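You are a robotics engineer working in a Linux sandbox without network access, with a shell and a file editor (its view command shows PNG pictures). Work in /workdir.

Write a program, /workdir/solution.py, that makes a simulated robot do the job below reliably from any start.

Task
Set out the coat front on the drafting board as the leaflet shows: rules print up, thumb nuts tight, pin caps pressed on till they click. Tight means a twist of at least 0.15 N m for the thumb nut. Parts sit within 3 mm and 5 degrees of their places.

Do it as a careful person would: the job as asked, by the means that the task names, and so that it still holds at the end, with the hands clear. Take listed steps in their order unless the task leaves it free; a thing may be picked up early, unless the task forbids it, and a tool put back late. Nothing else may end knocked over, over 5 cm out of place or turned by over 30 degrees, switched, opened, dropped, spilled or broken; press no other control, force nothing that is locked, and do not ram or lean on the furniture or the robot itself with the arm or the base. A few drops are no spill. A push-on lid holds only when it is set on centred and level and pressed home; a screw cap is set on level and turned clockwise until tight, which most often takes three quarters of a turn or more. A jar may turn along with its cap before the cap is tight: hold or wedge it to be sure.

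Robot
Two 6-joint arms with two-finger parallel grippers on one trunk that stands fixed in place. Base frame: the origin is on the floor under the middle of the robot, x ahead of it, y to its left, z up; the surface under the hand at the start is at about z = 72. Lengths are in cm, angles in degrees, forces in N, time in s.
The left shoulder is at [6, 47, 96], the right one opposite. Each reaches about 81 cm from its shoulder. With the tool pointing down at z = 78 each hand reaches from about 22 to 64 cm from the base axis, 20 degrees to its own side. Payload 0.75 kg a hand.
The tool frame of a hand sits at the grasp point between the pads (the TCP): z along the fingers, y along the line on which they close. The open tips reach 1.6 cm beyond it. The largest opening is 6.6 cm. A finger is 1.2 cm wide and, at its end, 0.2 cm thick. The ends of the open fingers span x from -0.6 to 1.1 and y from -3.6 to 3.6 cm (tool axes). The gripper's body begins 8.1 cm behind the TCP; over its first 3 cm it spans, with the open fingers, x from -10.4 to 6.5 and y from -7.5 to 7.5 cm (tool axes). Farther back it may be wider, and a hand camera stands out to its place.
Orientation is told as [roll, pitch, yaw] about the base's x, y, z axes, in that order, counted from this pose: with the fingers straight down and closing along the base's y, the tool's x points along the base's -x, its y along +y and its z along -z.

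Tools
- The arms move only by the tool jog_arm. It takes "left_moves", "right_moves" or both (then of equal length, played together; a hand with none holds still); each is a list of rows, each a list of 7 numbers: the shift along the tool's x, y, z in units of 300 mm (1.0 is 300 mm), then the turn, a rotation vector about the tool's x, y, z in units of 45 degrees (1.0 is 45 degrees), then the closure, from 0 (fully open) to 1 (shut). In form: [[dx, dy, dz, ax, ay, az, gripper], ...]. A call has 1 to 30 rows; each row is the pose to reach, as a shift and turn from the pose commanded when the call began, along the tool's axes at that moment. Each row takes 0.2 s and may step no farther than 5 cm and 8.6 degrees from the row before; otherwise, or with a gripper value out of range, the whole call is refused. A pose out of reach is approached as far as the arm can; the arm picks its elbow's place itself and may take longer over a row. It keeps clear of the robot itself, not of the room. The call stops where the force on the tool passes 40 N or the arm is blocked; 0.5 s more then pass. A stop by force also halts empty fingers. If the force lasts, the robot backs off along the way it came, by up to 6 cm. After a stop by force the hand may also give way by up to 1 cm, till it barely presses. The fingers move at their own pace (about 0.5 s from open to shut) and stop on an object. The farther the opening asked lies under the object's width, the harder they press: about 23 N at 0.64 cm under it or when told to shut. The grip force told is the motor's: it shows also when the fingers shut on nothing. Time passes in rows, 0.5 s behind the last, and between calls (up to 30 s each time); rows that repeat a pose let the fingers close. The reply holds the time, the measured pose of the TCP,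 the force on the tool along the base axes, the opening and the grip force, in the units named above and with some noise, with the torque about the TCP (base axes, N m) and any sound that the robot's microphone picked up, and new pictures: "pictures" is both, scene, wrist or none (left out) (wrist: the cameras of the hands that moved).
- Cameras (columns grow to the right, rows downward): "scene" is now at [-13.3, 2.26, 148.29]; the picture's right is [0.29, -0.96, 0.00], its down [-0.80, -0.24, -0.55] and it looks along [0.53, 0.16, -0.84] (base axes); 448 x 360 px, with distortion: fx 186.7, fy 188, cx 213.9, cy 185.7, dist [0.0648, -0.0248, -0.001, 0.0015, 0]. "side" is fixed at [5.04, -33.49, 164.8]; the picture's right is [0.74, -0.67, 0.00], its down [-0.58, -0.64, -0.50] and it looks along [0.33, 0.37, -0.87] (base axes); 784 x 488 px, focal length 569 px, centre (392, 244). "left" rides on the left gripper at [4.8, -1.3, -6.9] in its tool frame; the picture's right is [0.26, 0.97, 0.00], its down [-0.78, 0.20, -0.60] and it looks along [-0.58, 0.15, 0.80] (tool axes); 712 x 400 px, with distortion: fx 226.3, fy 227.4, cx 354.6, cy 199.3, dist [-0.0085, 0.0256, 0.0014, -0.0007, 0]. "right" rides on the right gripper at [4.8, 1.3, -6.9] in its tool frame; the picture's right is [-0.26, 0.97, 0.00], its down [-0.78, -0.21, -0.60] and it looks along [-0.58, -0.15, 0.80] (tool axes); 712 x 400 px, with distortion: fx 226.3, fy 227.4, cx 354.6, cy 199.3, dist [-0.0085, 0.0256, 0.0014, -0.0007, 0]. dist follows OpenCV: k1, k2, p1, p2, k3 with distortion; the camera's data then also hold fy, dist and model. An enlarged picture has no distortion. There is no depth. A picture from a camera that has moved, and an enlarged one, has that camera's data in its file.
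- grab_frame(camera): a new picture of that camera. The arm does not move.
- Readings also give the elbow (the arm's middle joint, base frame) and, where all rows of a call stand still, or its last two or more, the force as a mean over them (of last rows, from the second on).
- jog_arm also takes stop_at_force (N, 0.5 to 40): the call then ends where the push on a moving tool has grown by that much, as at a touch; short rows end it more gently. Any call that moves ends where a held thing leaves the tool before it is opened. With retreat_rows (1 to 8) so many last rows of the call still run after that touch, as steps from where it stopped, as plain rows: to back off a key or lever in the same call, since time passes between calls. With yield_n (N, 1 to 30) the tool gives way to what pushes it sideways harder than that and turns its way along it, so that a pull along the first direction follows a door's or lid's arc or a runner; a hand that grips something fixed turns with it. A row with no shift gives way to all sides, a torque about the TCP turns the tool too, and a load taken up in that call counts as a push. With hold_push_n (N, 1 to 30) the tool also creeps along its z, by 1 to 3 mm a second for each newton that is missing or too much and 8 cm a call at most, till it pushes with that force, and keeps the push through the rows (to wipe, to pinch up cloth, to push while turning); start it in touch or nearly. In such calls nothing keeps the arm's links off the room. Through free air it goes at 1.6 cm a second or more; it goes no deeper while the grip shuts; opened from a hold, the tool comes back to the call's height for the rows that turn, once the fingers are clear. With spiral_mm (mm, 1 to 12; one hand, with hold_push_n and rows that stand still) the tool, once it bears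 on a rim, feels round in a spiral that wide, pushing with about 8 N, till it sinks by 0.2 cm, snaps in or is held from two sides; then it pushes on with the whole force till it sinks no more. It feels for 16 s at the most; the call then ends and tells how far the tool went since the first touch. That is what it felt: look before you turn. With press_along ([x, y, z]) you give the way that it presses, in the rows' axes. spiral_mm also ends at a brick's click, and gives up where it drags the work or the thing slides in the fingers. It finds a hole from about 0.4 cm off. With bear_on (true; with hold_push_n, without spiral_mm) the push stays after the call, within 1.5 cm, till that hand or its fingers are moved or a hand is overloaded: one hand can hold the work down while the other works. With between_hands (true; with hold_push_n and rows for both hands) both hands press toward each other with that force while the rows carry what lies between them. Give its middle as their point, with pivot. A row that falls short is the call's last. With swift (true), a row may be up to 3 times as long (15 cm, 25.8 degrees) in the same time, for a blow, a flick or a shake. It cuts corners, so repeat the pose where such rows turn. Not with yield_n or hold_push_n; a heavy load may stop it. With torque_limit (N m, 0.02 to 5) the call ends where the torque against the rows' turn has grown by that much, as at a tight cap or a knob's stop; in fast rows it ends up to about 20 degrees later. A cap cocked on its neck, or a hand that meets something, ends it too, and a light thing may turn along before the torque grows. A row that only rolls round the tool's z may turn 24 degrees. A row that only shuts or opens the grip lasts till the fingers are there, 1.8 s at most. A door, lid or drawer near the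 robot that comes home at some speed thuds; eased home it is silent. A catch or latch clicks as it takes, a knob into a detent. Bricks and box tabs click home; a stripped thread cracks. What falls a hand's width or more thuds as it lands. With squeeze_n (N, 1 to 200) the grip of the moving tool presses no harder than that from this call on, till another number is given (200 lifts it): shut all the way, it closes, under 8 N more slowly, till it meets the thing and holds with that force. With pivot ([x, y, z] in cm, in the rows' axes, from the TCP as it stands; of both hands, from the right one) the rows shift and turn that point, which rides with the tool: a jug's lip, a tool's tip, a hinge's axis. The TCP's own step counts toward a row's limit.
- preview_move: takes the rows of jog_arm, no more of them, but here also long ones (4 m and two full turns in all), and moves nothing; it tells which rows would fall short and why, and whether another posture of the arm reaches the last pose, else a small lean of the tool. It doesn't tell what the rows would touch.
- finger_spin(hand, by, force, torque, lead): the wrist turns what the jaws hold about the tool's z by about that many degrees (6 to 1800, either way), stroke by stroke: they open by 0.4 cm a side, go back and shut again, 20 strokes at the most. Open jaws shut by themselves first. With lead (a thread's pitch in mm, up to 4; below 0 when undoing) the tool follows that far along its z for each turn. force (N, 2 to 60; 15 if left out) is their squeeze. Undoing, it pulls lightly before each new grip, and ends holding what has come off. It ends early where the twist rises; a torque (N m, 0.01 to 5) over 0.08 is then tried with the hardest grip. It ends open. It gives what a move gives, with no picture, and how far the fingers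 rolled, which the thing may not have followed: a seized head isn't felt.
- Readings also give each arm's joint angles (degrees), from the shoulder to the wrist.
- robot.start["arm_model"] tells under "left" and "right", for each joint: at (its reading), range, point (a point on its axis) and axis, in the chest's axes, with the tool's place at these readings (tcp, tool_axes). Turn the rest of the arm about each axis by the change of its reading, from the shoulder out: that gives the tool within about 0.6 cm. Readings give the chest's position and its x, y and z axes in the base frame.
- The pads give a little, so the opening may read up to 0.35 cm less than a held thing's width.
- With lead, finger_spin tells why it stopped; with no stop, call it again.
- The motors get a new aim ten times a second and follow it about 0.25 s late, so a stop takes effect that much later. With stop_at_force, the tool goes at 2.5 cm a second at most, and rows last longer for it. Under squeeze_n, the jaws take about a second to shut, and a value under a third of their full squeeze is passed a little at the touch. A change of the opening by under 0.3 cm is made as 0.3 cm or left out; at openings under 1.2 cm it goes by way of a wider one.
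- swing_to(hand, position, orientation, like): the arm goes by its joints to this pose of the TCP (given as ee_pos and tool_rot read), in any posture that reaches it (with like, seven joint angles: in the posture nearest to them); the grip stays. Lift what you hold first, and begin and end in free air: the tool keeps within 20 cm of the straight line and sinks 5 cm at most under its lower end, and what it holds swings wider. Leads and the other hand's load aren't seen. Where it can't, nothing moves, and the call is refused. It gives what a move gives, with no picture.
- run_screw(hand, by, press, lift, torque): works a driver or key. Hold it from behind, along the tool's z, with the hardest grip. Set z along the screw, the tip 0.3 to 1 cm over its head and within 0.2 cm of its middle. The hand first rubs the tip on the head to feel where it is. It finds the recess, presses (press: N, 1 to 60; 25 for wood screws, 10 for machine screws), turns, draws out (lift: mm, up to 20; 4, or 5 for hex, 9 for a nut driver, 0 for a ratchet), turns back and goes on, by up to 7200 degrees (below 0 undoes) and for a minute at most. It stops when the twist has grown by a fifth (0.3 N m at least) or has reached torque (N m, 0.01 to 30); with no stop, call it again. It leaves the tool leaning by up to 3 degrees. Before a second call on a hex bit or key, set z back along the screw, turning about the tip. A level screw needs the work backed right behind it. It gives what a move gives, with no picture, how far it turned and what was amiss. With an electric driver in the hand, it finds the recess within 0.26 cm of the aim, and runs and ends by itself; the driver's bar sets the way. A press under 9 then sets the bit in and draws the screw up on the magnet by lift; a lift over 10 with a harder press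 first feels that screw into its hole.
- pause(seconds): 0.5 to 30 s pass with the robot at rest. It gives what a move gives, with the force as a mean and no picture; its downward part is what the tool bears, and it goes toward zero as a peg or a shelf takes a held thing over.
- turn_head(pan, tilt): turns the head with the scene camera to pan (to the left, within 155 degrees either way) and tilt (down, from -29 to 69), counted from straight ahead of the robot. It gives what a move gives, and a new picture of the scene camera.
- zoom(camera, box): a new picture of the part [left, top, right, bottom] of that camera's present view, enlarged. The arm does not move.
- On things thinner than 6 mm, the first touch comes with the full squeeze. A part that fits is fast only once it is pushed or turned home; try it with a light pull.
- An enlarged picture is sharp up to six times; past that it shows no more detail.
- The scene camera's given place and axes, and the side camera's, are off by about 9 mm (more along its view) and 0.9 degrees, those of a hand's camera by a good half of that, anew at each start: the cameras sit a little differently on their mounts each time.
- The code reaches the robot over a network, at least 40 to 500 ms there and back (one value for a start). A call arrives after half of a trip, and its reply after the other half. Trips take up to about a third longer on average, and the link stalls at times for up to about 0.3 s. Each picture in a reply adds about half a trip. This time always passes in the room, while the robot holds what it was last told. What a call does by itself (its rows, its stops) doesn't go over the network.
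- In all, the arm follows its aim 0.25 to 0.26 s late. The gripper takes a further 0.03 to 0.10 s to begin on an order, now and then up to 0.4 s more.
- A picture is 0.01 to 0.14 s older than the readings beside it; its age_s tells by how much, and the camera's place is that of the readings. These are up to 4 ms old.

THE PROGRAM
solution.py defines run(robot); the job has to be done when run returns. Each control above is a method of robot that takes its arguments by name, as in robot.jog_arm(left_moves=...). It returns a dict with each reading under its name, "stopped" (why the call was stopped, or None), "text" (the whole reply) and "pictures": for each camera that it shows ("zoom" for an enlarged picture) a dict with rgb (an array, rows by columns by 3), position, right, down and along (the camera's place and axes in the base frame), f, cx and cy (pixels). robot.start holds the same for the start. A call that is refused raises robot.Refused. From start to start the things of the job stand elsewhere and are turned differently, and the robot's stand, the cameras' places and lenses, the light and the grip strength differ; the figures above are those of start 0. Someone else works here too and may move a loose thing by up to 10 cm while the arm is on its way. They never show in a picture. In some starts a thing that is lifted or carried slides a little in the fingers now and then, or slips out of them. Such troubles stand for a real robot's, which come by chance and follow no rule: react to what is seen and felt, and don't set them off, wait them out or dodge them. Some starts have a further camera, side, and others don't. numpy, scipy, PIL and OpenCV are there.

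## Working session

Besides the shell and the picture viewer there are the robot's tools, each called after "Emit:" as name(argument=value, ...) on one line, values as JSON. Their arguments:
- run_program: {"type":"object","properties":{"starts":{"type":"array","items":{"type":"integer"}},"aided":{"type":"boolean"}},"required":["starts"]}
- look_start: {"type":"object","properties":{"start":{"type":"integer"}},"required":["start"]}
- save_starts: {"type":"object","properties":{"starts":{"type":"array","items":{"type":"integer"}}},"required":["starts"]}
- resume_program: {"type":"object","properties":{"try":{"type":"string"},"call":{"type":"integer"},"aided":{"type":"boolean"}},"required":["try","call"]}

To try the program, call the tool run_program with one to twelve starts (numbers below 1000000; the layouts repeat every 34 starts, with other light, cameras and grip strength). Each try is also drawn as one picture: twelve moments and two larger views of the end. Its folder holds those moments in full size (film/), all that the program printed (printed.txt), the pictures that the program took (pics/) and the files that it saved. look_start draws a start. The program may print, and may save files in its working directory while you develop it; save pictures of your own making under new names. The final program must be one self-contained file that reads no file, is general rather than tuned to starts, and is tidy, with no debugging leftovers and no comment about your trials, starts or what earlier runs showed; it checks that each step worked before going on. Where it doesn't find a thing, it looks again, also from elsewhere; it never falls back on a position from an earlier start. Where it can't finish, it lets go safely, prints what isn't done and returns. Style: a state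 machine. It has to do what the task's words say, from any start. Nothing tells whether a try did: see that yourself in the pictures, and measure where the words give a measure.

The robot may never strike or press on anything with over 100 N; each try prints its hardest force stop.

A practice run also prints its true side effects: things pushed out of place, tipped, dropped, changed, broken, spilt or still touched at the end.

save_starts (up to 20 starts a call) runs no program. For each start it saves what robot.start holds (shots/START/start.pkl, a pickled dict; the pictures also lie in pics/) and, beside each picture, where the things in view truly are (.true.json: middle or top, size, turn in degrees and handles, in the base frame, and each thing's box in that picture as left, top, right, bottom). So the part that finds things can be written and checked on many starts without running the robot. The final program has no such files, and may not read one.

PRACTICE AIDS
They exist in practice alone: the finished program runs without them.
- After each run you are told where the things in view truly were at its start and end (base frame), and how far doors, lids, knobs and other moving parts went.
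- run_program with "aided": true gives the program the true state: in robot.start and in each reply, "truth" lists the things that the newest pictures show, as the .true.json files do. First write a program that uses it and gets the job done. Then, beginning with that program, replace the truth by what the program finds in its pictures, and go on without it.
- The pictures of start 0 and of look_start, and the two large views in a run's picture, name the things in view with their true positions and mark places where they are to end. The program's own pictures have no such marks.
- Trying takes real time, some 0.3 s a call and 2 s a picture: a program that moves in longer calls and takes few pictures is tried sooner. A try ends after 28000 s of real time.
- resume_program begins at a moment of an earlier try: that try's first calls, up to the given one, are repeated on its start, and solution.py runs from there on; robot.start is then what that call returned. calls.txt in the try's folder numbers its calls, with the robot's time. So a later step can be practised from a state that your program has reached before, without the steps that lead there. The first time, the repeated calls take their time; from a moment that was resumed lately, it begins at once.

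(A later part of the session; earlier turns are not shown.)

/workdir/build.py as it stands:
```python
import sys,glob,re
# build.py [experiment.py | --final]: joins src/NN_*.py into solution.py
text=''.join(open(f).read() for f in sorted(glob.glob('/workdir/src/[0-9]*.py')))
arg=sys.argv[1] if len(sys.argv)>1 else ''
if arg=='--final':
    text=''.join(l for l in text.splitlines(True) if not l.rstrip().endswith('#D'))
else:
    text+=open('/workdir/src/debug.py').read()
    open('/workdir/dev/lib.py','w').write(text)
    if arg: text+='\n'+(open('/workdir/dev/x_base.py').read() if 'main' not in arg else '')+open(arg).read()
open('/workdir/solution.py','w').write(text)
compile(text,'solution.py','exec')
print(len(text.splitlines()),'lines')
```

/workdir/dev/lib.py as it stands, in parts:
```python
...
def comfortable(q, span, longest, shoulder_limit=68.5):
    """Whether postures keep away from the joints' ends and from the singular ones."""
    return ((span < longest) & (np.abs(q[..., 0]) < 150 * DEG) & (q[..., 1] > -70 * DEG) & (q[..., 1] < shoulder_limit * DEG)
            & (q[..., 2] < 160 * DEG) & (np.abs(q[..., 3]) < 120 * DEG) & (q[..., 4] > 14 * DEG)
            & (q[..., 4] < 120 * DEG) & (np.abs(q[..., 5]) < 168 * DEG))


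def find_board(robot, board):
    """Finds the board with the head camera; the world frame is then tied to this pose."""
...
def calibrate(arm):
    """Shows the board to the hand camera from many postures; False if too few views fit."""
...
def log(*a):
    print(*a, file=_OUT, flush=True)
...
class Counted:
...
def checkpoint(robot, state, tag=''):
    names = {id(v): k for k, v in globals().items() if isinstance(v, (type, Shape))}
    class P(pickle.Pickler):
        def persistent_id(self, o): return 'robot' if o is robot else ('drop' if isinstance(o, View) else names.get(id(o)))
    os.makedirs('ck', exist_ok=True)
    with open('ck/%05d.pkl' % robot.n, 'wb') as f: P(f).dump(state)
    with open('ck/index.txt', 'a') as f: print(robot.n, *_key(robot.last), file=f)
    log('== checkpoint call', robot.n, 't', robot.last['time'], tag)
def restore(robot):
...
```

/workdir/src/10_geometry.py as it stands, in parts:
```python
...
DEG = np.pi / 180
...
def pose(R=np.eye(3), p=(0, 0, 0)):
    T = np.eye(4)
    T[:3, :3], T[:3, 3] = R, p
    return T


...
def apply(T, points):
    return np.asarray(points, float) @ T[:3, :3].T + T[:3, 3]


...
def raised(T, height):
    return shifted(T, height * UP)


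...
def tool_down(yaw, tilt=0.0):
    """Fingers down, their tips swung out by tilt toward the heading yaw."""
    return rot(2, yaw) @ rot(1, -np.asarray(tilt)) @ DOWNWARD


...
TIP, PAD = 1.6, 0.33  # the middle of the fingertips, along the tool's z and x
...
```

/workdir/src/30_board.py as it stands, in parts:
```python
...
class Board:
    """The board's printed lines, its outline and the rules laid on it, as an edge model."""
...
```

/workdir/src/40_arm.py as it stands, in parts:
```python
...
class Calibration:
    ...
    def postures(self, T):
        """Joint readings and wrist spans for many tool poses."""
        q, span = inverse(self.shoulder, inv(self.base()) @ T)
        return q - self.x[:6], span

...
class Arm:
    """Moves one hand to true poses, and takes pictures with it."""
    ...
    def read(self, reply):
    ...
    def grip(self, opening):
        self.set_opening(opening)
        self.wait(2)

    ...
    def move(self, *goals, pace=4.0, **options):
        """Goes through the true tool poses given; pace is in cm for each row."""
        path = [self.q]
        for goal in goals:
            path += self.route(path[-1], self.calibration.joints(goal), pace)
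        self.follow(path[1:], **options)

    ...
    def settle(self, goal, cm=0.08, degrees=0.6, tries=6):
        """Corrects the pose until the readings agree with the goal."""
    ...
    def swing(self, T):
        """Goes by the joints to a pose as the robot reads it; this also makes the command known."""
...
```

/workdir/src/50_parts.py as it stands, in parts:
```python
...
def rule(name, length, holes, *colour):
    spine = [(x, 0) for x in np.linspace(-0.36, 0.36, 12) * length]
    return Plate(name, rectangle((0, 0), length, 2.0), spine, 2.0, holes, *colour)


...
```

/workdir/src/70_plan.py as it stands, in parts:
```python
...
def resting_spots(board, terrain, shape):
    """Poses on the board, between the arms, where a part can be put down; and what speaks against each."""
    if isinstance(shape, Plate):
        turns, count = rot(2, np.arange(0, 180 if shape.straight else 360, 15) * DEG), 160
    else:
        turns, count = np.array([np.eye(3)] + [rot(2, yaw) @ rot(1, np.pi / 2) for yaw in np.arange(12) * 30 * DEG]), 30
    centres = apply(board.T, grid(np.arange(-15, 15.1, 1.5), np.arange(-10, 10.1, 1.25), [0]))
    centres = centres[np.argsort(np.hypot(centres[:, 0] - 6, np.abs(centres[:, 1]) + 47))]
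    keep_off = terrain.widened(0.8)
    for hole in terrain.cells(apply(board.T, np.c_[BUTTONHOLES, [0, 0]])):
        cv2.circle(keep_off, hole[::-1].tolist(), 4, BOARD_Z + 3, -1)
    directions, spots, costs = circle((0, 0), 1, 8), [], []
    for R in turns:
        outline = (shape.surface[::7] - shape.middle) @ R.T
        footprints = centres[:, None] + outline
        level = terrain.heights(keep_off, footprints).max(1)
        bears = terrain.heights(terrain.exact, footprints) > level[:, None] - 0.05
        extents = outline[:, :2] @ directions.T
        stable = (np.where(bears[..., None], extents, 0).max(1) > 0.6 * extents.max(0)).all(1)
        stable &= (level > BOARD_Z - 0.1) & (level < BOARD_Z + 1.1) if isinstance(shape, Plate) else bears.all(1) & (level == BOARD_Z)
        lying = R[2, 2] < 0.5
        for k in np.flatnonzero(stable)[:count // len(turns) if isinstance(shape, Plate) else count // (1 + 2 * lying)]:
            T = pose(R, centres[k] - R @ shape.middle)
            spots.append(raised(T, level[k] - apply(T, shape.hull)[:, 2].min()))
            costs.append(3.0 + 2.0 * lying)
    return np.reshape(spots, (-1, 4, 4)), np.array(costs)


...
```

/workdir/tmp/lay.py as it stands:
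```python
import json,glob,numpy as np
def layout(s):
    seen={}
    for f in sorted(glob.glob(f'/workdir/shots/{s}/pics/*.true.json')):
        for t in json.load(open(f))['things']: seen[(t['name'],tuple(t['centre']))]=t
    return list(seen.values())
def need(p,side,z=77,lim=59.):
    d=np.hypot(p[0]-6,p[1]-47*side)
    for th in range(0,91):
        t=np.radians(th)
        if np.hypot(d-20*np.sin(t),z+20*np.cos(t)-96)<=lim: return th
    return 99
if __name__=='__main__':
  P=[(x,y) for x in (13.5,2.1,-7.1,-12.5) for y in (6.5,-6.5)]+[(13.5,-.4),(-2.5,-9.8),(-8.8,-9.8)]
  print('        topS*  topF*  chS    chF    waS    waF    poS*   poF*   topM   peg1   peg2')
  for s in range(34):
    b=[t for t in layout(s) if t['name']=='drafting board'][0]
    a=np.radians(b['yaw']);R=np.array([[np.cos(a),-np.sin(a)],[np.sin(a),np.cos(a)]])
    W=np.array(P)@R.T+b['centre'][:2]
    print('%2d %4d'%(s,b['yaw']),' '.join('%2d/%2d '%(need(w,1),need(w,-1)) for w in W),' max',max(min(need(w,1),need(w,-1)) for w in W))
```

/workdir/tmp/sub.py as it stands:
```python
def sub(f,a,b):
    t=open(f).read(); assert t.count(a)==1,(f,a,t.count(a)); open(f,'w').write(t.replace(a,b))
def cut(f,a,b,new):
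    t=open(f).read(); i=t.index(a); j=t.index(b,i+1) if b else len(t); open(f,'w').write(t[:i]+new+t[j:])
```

```bash
cd /workdir && (python3 tmp/pl1.py $(seq 1 2 33) > tmp/a1.txt & python3 tmp/pl1.py $(seq 2 2 32) > tmp/a2.txt; wait); sort -n tmp/a1.txt tmp/a2.txt | python3 -c "
import sys,re
for l in sys.stdin:
    w=l.split(); print(w[0],' '.join(x for x in w[1:-1] if 'NONE' in x or int(re.search(r':(\d+)',x).group(1))>=7 or 'peg' in x),w[-1])"
```

```text
1 top:7L-5R20 nut:9R40/40 peg:2L25 peg:5R-10L10 9s
2 nut:8R-5L25/50 peg:13R55 peg:1R0 6s
3 peg:1L-5 peg:28R50L55 8s
4 lon:NONE nut:11R40/30 cap:NONE cap:8R5L35 peg:7L40 peg:NONE 11s
5 peg:4R-5L0 peg:4R-5L0 8s
6 peg:1L0 peg:2L-20 5s
7 peg:4R10L0 peg:4R-5L-5 6s
8 che:NONE wai:NONE poc:12R45 arm:12R-30L0 nut:7L35/100 peg:1L15 peg:6R35 9s
9 peg:0L10 peg:3R-15 6s
10 peg:0L0 peg:NONE 5s
11 nut:8R0L25/50 peg:2L20 peg:3R-5L0 9s
12 nut:7L35/60 peg:2R-25 peg:2R-10 7s
13 peg:0L-5 peg:4R-5L-5 5s
14 peg:2L15 peg:4R-25 7s
15 peg:4R5L0 peg:4R-5L0 9s
16 poc:7R25L0 peg:1L0 peg:5R-15L0 6s
17 peg:2L-15 peg:4R-5L0 6s
18 peg:2R25 peg:4R-5L0 8s
19 lon:10L0L25 arm:8R-35 peg:4L30 peg:13R55 9s
20 peg:3R-25 peg:4R-5L-5 7s
21 peg:NONE peg:4R0L-5 6s
22 poc:8R25L0 wai:8R30L0 arm:8R-20L0 nut:7R25L0/180 peg:2L15 peg:5R-15L0 7s
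23 peg:2R-25 peg:4R-5L0 8s
24 peg:0L0 peg:1L0 4s
25 che:7R25L0 nut:7R10L15/70 peg:2R20 peg:3R10 7s
26 peg:1L0 peg:14R55L-5 5s
27 peg:0L10 peg:NONE 8s
28 peg:4R0L0 peg:17R10L-40 8s
29 peg:2L20 peg:6R-5L15 5s
30 peg:14R55L0 peg:4R-10L-5 6s
31 peg:0L0 peg:4R-5L-5 5s
32 peg:4R0L5 peg:3R-5L0 7s
33 top:7L0L20 nut:11R40/40 peg:2L25 peg:5R-10L10 9s
```

```bash
cd /workdir && python3 - <<'E'
import sys; sys.path.insert(0,'tmp')
from sub import *
f='src/70_plan.py'
sub(f,'''    for R in turns:
''','''    for R in board.T[:3, :3] @ turns:
''')
sub(f,'15) * DEG), 160','15) * DEG), 240')
sub('src/50_parts.py','np.linspace(-0.36, 0.36, 12) * length','np.linspace(-0.44, 0.44, 15) * length')
E
cat > dev/x9_main.py <<'E'
def run(robot):
    robot = Counted(robot)
    board = Board([])
    arms = [Arm(robot, n, board) for n in ('left', 'right')]
    for a in arms: a.swing(pose(tool_down(0), (30, 50 * a.side, 100)))
    assert find_board(robot, board)
    a = arms[0]; a.read(robot.pause(seconds=.5)); calibrate(a)
    checkpoint(robot, dict(board=board, arms=arms), 'cal')
    a.grip(1.5)
    # the low corner comes down on the bare middle of the board
    for tilt, corner, yaw in ((70, (6.6, 0, -6.8), -60), (62, (6.6, 0, -6.8), -60), (-52, (-10.8, 0, -10), 120), (-60, (-10.8, 0, -10), 120), (-52, (-10.8, 0, -10), -20), (-58, (-10.8, 0, -10), -20)):
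        R = tool_down(yaw * DEG, tilt * DEG)
        spot = apply(board.T, [7.8, 0, 0])
        G = pose(R, spot - R @ corner)
        q, span = a.calibration.postures(G[None])
        log('tilt', tilt, 'yaw', yaw, q / DEG, span, 'tips above', apply(G, [PAD, 0, TIP])[2] - 74)
        if not comfortable(q, span, 60, 69)[0]: continue
        try:
            a.move(raised(a.tool, 4), raised(G, 12), raised(G, 3)); a.settle(raised(G, 3), .15)
            for z in np.arange(2.5, -3, -.5):
                a.move(raised(G, z), pace=1., touching=True)
                h = apply(a.tool, corner)[2] - 74
                log('  z %.1f corner %.2f tip %.2f' % (z, h, apply(a.tool, [PAD, 0, TIP])[2] - 74), a.force)
                if h - z > .6: break
            robot.zoom(camera='side', box=[250, 60, 560, 320])
            a.move(raised(G, 10))
        except Mishap as e: log('mishap', e); a.move(raised(a.tool, 8))
E
python3 build.py dev/x9_main.py; python3 tmp/pl1.py 4 8
```

```text
1405 lines
4 lon:NONE lon:2L-5 top:1L-5 che:5R10L5 wai:6R15L15 poc:5R20 lap:2L5 arm:4R5L10 nut:6R5L15/90 nut:11R40/30 nut:5R5L15/180 nut:3R20/70 cap:NONE cap:8R5L35 cap:5R20L0 cap:5R20L0 cap:4R30 peg:7L40 peg:NONE 10s
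8 lon:1L0 lon:2L-5 top:3L-15 che:16R45L0 wai:15R45L0 poc:9R40 lap:2L-5 arm:12R-30L0 nut:3L25/130 nut:7L35/100 nut:6R25L0/180 nut:6R25L0/180 cap:1L15 cap:5L-30 cap:5R25L0 cap:5L30 cap:6R25L0 peg:1L15 peg:6R35 9s
```

Emit:
run_program(starts=[0])

```text
start 0: the program ran to its end; ended at 131 s after 62 calls; force stops 0; side effects: none; picture: runs/026_start0/film.png
truly, at the start (base frame, cm): drafting board middle [42.4, 11.6, 74.2], turned 85.0 degrees; long drafting rule middle [44.5, 51.7, 73.8], turned -2.0 degrees; long drafting rule middle [44.2, 46.5, 73.8], turned -2.0 degrees; top line rule middle [43.8, 36.1, 73.8], turned -2.0 degrees; chest line rule middle [51.0, -16.0, 73.8], turned 0.0 degrees; waist line rule middle [51.0, -11.0, 73.8], turned 0.0 degrees; pocket line rule middle [51.0, -21.0, 73.8], turned 0.0 degrees; lapel rule middle [44.0, 41.3, 73.8], turned -2.0 degrees; armhole template middle [51.6, -28.1, 73.8], turned 0.0 degrees; button peg middle [30.1, -31.7, 74.3], turned 168.0 degrees; button peg middle [27.5, -17.6, 73.5], turned 36.0 degrees; thumb nut middle [39.5, -11.5, 73.5], turned 90.0 degrees; thumb nut middle [39.5, -17.5, 73.5], turned 90.0 degrees; thumb nut middle [39.5, -23.5, 73.5], turned 90.0 degrees; thumb nut middle [40.9, -28.7, 73.5], turned -175.0 degrees; pin cap middle [34.8, -10.9, 73.6], turned 90.0 degrees
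truly, at the end (base frame, cm): drafting board middle [42.4, 11.6, 74.2], turned 85.0 degrees; long drafting rule middle [44.5, 51.7, 73.8], turned -2.0 degrees; long drafting rule middle [44.2, 46.5, 73.8], turned -2.0 degrees; top line rule middle [43.8, 36.1, 73.8], turned -2.0 degrees; chest line rule middle [51.0, -16.0, 73.8], turned 0.0 degrees; waist line rule middle [51.0, -11.0, 73.8], turned 0.0 degrees; pocket line rule middle [51.0, -21.0, 73.8], turned 0.0 degrees; lapel rule middle [44.0, 41.3, 73.8], turned -2.0 degrees; armhole template middle [51.6, -28.1, 73.8], turned 0.0 degrees; button peg middle [30.1, -31.7, 74.3], turned 168.0 degrees; button peg middle [27.5, -17.6, 73.5], turned 36.0 degrees; thumb nut middle [39.5, -11.5, 73.5], turned 90.0 degrees; thumb nut middle [39.5, -17.5, 73.5], turned 90.0 degrees; thumb nut middle [39.5, -23.5, 73.5], turned 90.0 degrees; thumb nut middle [40.9, -28.7, 73.5], turned -175.0 degrees; pin cap middle [34.8, -10.9, 73.6], turned 90.0 degrees
```

```bash
cd /workdir && r=$(ls -d runs/* | tail -1); echo $r; tail -n +8 $r/out.txt | cut -c1-150; ls $r/pics | tail
```

```text
runs/026_start0
tilt 62 yaw -60 [[ -30.72   45.19  108.55 -140.81   40.96  159.02]] [39.95] tips above 1.5925202798239866
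tilt -52 yaw 120 [[ -35.19   47.69   92.75 -118.62   21.91  -47.89]] [45.83] tips above 1.6288865738651879
  z 2.5 corner 2.53 tip 4.12 [-7.9  4.8  4.7]
  z 2.0 corner 2.04 tip 3.64 [ 1.9 -2.   4.1]
  z 1.5 corner 1.61 tip 3.22 [-4.7  4.7  5.8]
  z 1.0 corner 1.20 tip 2.79 [-6.3  5.9  5.7]
  z 0.5 corner 0.73 tip 2.31 [-5.1  4.5  6.2]
  z 0.0 corner 0.17 tip 1.71 [-5.8  3.2  5.4]
  z -0.5 corner -0.07 tip 1.56 [-7.   8.1 11.2]
  z -1.0 corner -0.09 tip 1.68 [-11.4  10.1  18.9]
tilt -60 yaw 120 [[ -34.09   46.03   97.72 -134.08   30.73  -32.12]] [44.07] tips above 3.838862744120803
tilt -52 yaw -20 [[-35.4   50.55  86.06 -14.29  94.75 -12.83]] [48.07] tips above 1.6288865738651879
  z 2.5 corner 2.82 tip 4.30 [-5.9  3.6  3.5]
  z 2.0 corner 2.17 tip 3.71 [-7.6  5.3  3.9]
  z 1.5 corner 1.75 tip 3.29 [-6.3  5.   4. ]
  z 1.0 corner 1.31 tip 2.83 [-5.2  2.6  5.1]
  z 0.5 corner 0.75 tip 2.33 [-5.4  4.3  5. ]
  z 0.0 corner 0.25 tip 1.85 [-7.1  5.5  5.3]
  z -0.5 corner -0.08 tip 1.50 [-9.8  7.  12.1]
  z -1.0 corner -0.11 tip 1.47 [-13.2   9.9  16.8]
tilt -58 yaw -20 [[-34.91  52.86  81.32 -15.14 103.08 -13.2 ]] [49.55] tips above 3.2917118451158416
  z 2.5 corner 2.48 tip 5.83 [-7.   5.8  4.6]
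  z 2.0 corner 1.84 tip 5.19 [-6.9  4.7  3.9]
  z 1.5 corner 1.46 tip 4.83 [-6.8  6.2  4.8]
  z 1.0 corner 1.05 tip 4.40 [-5.7  4.5  4.3]
  z 0.5 corner 0.46 tip 3.80 [-7.2  5.5  5.4]
  z 0.0 corner -0.02 tip 3.27 [-5.5  3.9  3.8]
  z -0.5 corner -0.17 tip 3.15 [-7.1  6.5 11.2]
  z -1.0 corner -0.18 tip 3.14 [-13.4  11.   19.1]
026_left.json
026_left.png
030_left.json
030_left.png
047_zoom.json
047_zoom.png
064_zoom.json
064_zoom.png
078_zoom.json
078_zoom.png
```

```bash
cd /workdir && grep checkpoint runs/026_start0/out.txt; cat > dev/x9_main.py <<'E'
def run(robot):
    robot = Counted(robot)
    S = restore(robot); board = S['board']; a = S['arms'][0]
    a.grip(1.5)
    for tilt, corner, yaw in ((66, (6.6, 0, -6.8), -45), (76, (6.6, 0, -6.8), -45)):
        R = tool_down(yaw * DEG, tilt * DEG)
        spot = apply(board.T, [-2.5, 0, 0])
        G = pose(R, spot - R @ corner)
        q, span = a.calibration.postures(G[None])
        log('tilt', tilt, 'yaw', yaw, q / DEG, span, 'tips above', apply(G, [PAD, 0, TIP])[2] - 74)
        try:
            a.move(raised(a.tool, 4), raised(G, 12), raised(G, 3)); a.settle(raised(G, 3), .15)
            for z in np.arange(2.5, -3, -.5):
                a.move(raised(G, z), pace=1., touching=True)
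                h = apply(a.tool, corner)[2] - 74
                log('  z %.1f corner %.2f tip %.2f' % (z, h, apply(a.tool, [PAD, 0, TIP])[2] - 74), a.force)
                if h - z > .6: break
            robot.zoom(camera='side', box=[250, 60, 560, 320])
            a.move(raised(G, 10))
        except Mishap as e: log('mishap', e); a.move(raised(a.tool, 8))
E
python3 build.py dev/x9_main.py
```

```text
== checkpoint call 21 t 73.2 cal
1398 lines
```

Emit:
resume_program(try="026_start0", call=21)

```text
start 0: the program ran to its end; ended at 119 s after 37 calls; force stops 0; side effects: none; picture: runs/027_start0/film.png
truly, at the start (base frame, cm): drafting board middle [42.4, 11.6, 74.2], turned 85.0 degrees; long drafting rule middle [44.5, 51.7, 73.8], turned -2.0 degrees; long drafting rule middle [44.2, 46.5, 73.8], turned -2.0 degrees; top line rule middle [43.8, 36.1, 73.8], turned -2.0 degrees; chest line rule middle [51.0, -16.0, 73.8], turned 0.0 degrees; waist line rule middle [51.0, -11.0, 73.8], turned 0.0 degrees; pocket line rule middle [51.0, -21.0, 73.8], turned 0.0 degrees; lapel rule middle [44.0, 41.3, 73.8], turned -2.0 degrees; armhole template middle [51.6, -28.1, 73.8], turned 0.0 degrees; button peg middle [30.1, -31.7, 74.3], turned 168.0 degrees; button peg middle [27.5, -17.6, 73.5], turned 36.0 degrees; thumb nut middle [39.5, -11.5, 73.5], turned 90.0 degrees; thumb nut middle [39.5, -17.5, 73.5], turned 90.0 degrees; thumb nut middle [39.5, -23.5, 73.5], turned 90.0 degrees; thumb nut middle [40.9, -28.7, 73.5], turned -175.0 degrees; pin cap middle [34.8, -10.9, 73.6], turned 90.0 degrees
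truly, at the end (base frame, cm): drafting board middle [42.4, 11.6, 74.2], turned 85.0 degrees; long drafting rule middle [44.5, 51.7, 73.8], turned -2.0 degrees; long drafting rule middle [44.2, 46.5, 73.8], turned -2.0 degrees; top line rule middle [43.8, 36.1, 73.8], turned -2.0 degrees; chest line rule middle [51.0, -16.0, 73.8], turned 0.0 degrees; waist line rule middle [51.0, -11.0, 73.8], turned 0.0 degrees; pocket line rule middle [51.0, -21.0, 73.8], turned 0.0 degrees; lapel rule middle [44.0, 41.3, 73.8], turned -2.0 degrees; armhole template middle [51.6, -28.1, 73.8], turned 0.0 degrees; button peg middle [30.1, -31.7, 74.3], turned 168.0 degrees; button peg middle [27.5, -17.6, 73.5], turned 36.0 degrees; thumb nut middle [39.5, -11.5, 73.5], turned 90.0 degrees; thumb nut middle [39.5, -17.5, 73.5], turned 90.0 degrees; thumb nut middle [39.5, -23.5, 73.5], turned 90.0 degrees; thumb nut middle [40.9, -28.7, 73.5], turned -175.0 degrees; pin cap middle [34.8, -10.9, 73.6], turned 90.0 degrees
```

```bash
cd /workdir && r=$(ls -d runs/* | tail -1); echo $r; cat $r/out.txt | cut -c1-150; ls $r/pics | tail -4
```

```text
runs/027_start0
restore (np.float64(0.0), '/workdir/runs/026_start0/ck/index.txt', 21)
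tilt 66 yaw -45 [[ -45.69   50.28   96.92  176.08   33.98 -180.55]] [44.36] tips above 2.3113422175823786
  z 2.5 corner 2.81 tip 5.13 [-5.5  7.6  5.4]
  z 2.0 corner 2.25 tip 4.54 [0.8 1.7 4.4]
  z 1.5 corner 1.88 tip 4.17 [-6.4  5.5  5. ]
  z 1.0 corner 1.20 tip 3.52 [-3.9  5.   4.9]
  z 0.5 corner 0.84 tip 3.14 [-4.8  7.3  6.4]
  z 0.0 corner 0.32 tip 2.62 [-4.5  6.8  6. ]
  z -0.5 corner -0.19 tip 2.10 [-7.2  5.3  6.8]
  z -1.0 corner -0.62 tip 1.76 [-5.1  5.1  7. ]
  z -1.5 corner -0.62 tip 1.89 [-7.8  4.5 11.5]
tilt 76 yaw -45 [[ -45.73   51.44  100.46  176.5    48.69 -180.98]] [43.06] tips above 4.051610280713291
  z 2.5 corner 2.58 tip 6.63 [-7.4  5.5  6.7]
  z 2.0 corner 2.19 tip 6.26 [-4.6  3.6  4.7]
  z 1.5 corner 1.59 tip 5.66 [-4.9  4.7  6.2]
  z 1.0 corner 0.97 tip 4.97 [-5.9  4.3  3.2]
  z 0.5 corner 0.50 tip 4.48 [-6.6  4.1  6.6]
  z 0.0 corner 0.17 tip 4.16 [-4.6  6.1  6.4]
  z -0.5 corner -0.34 tip 3.65 [-5.4  5.1  6.1]
  z -1.0 corner -0.38 tip 3.73 [-5.5  8.3  9.9]
055_zoom.json
055_zoom.png
075_zoom.json
075_zoom.png
```

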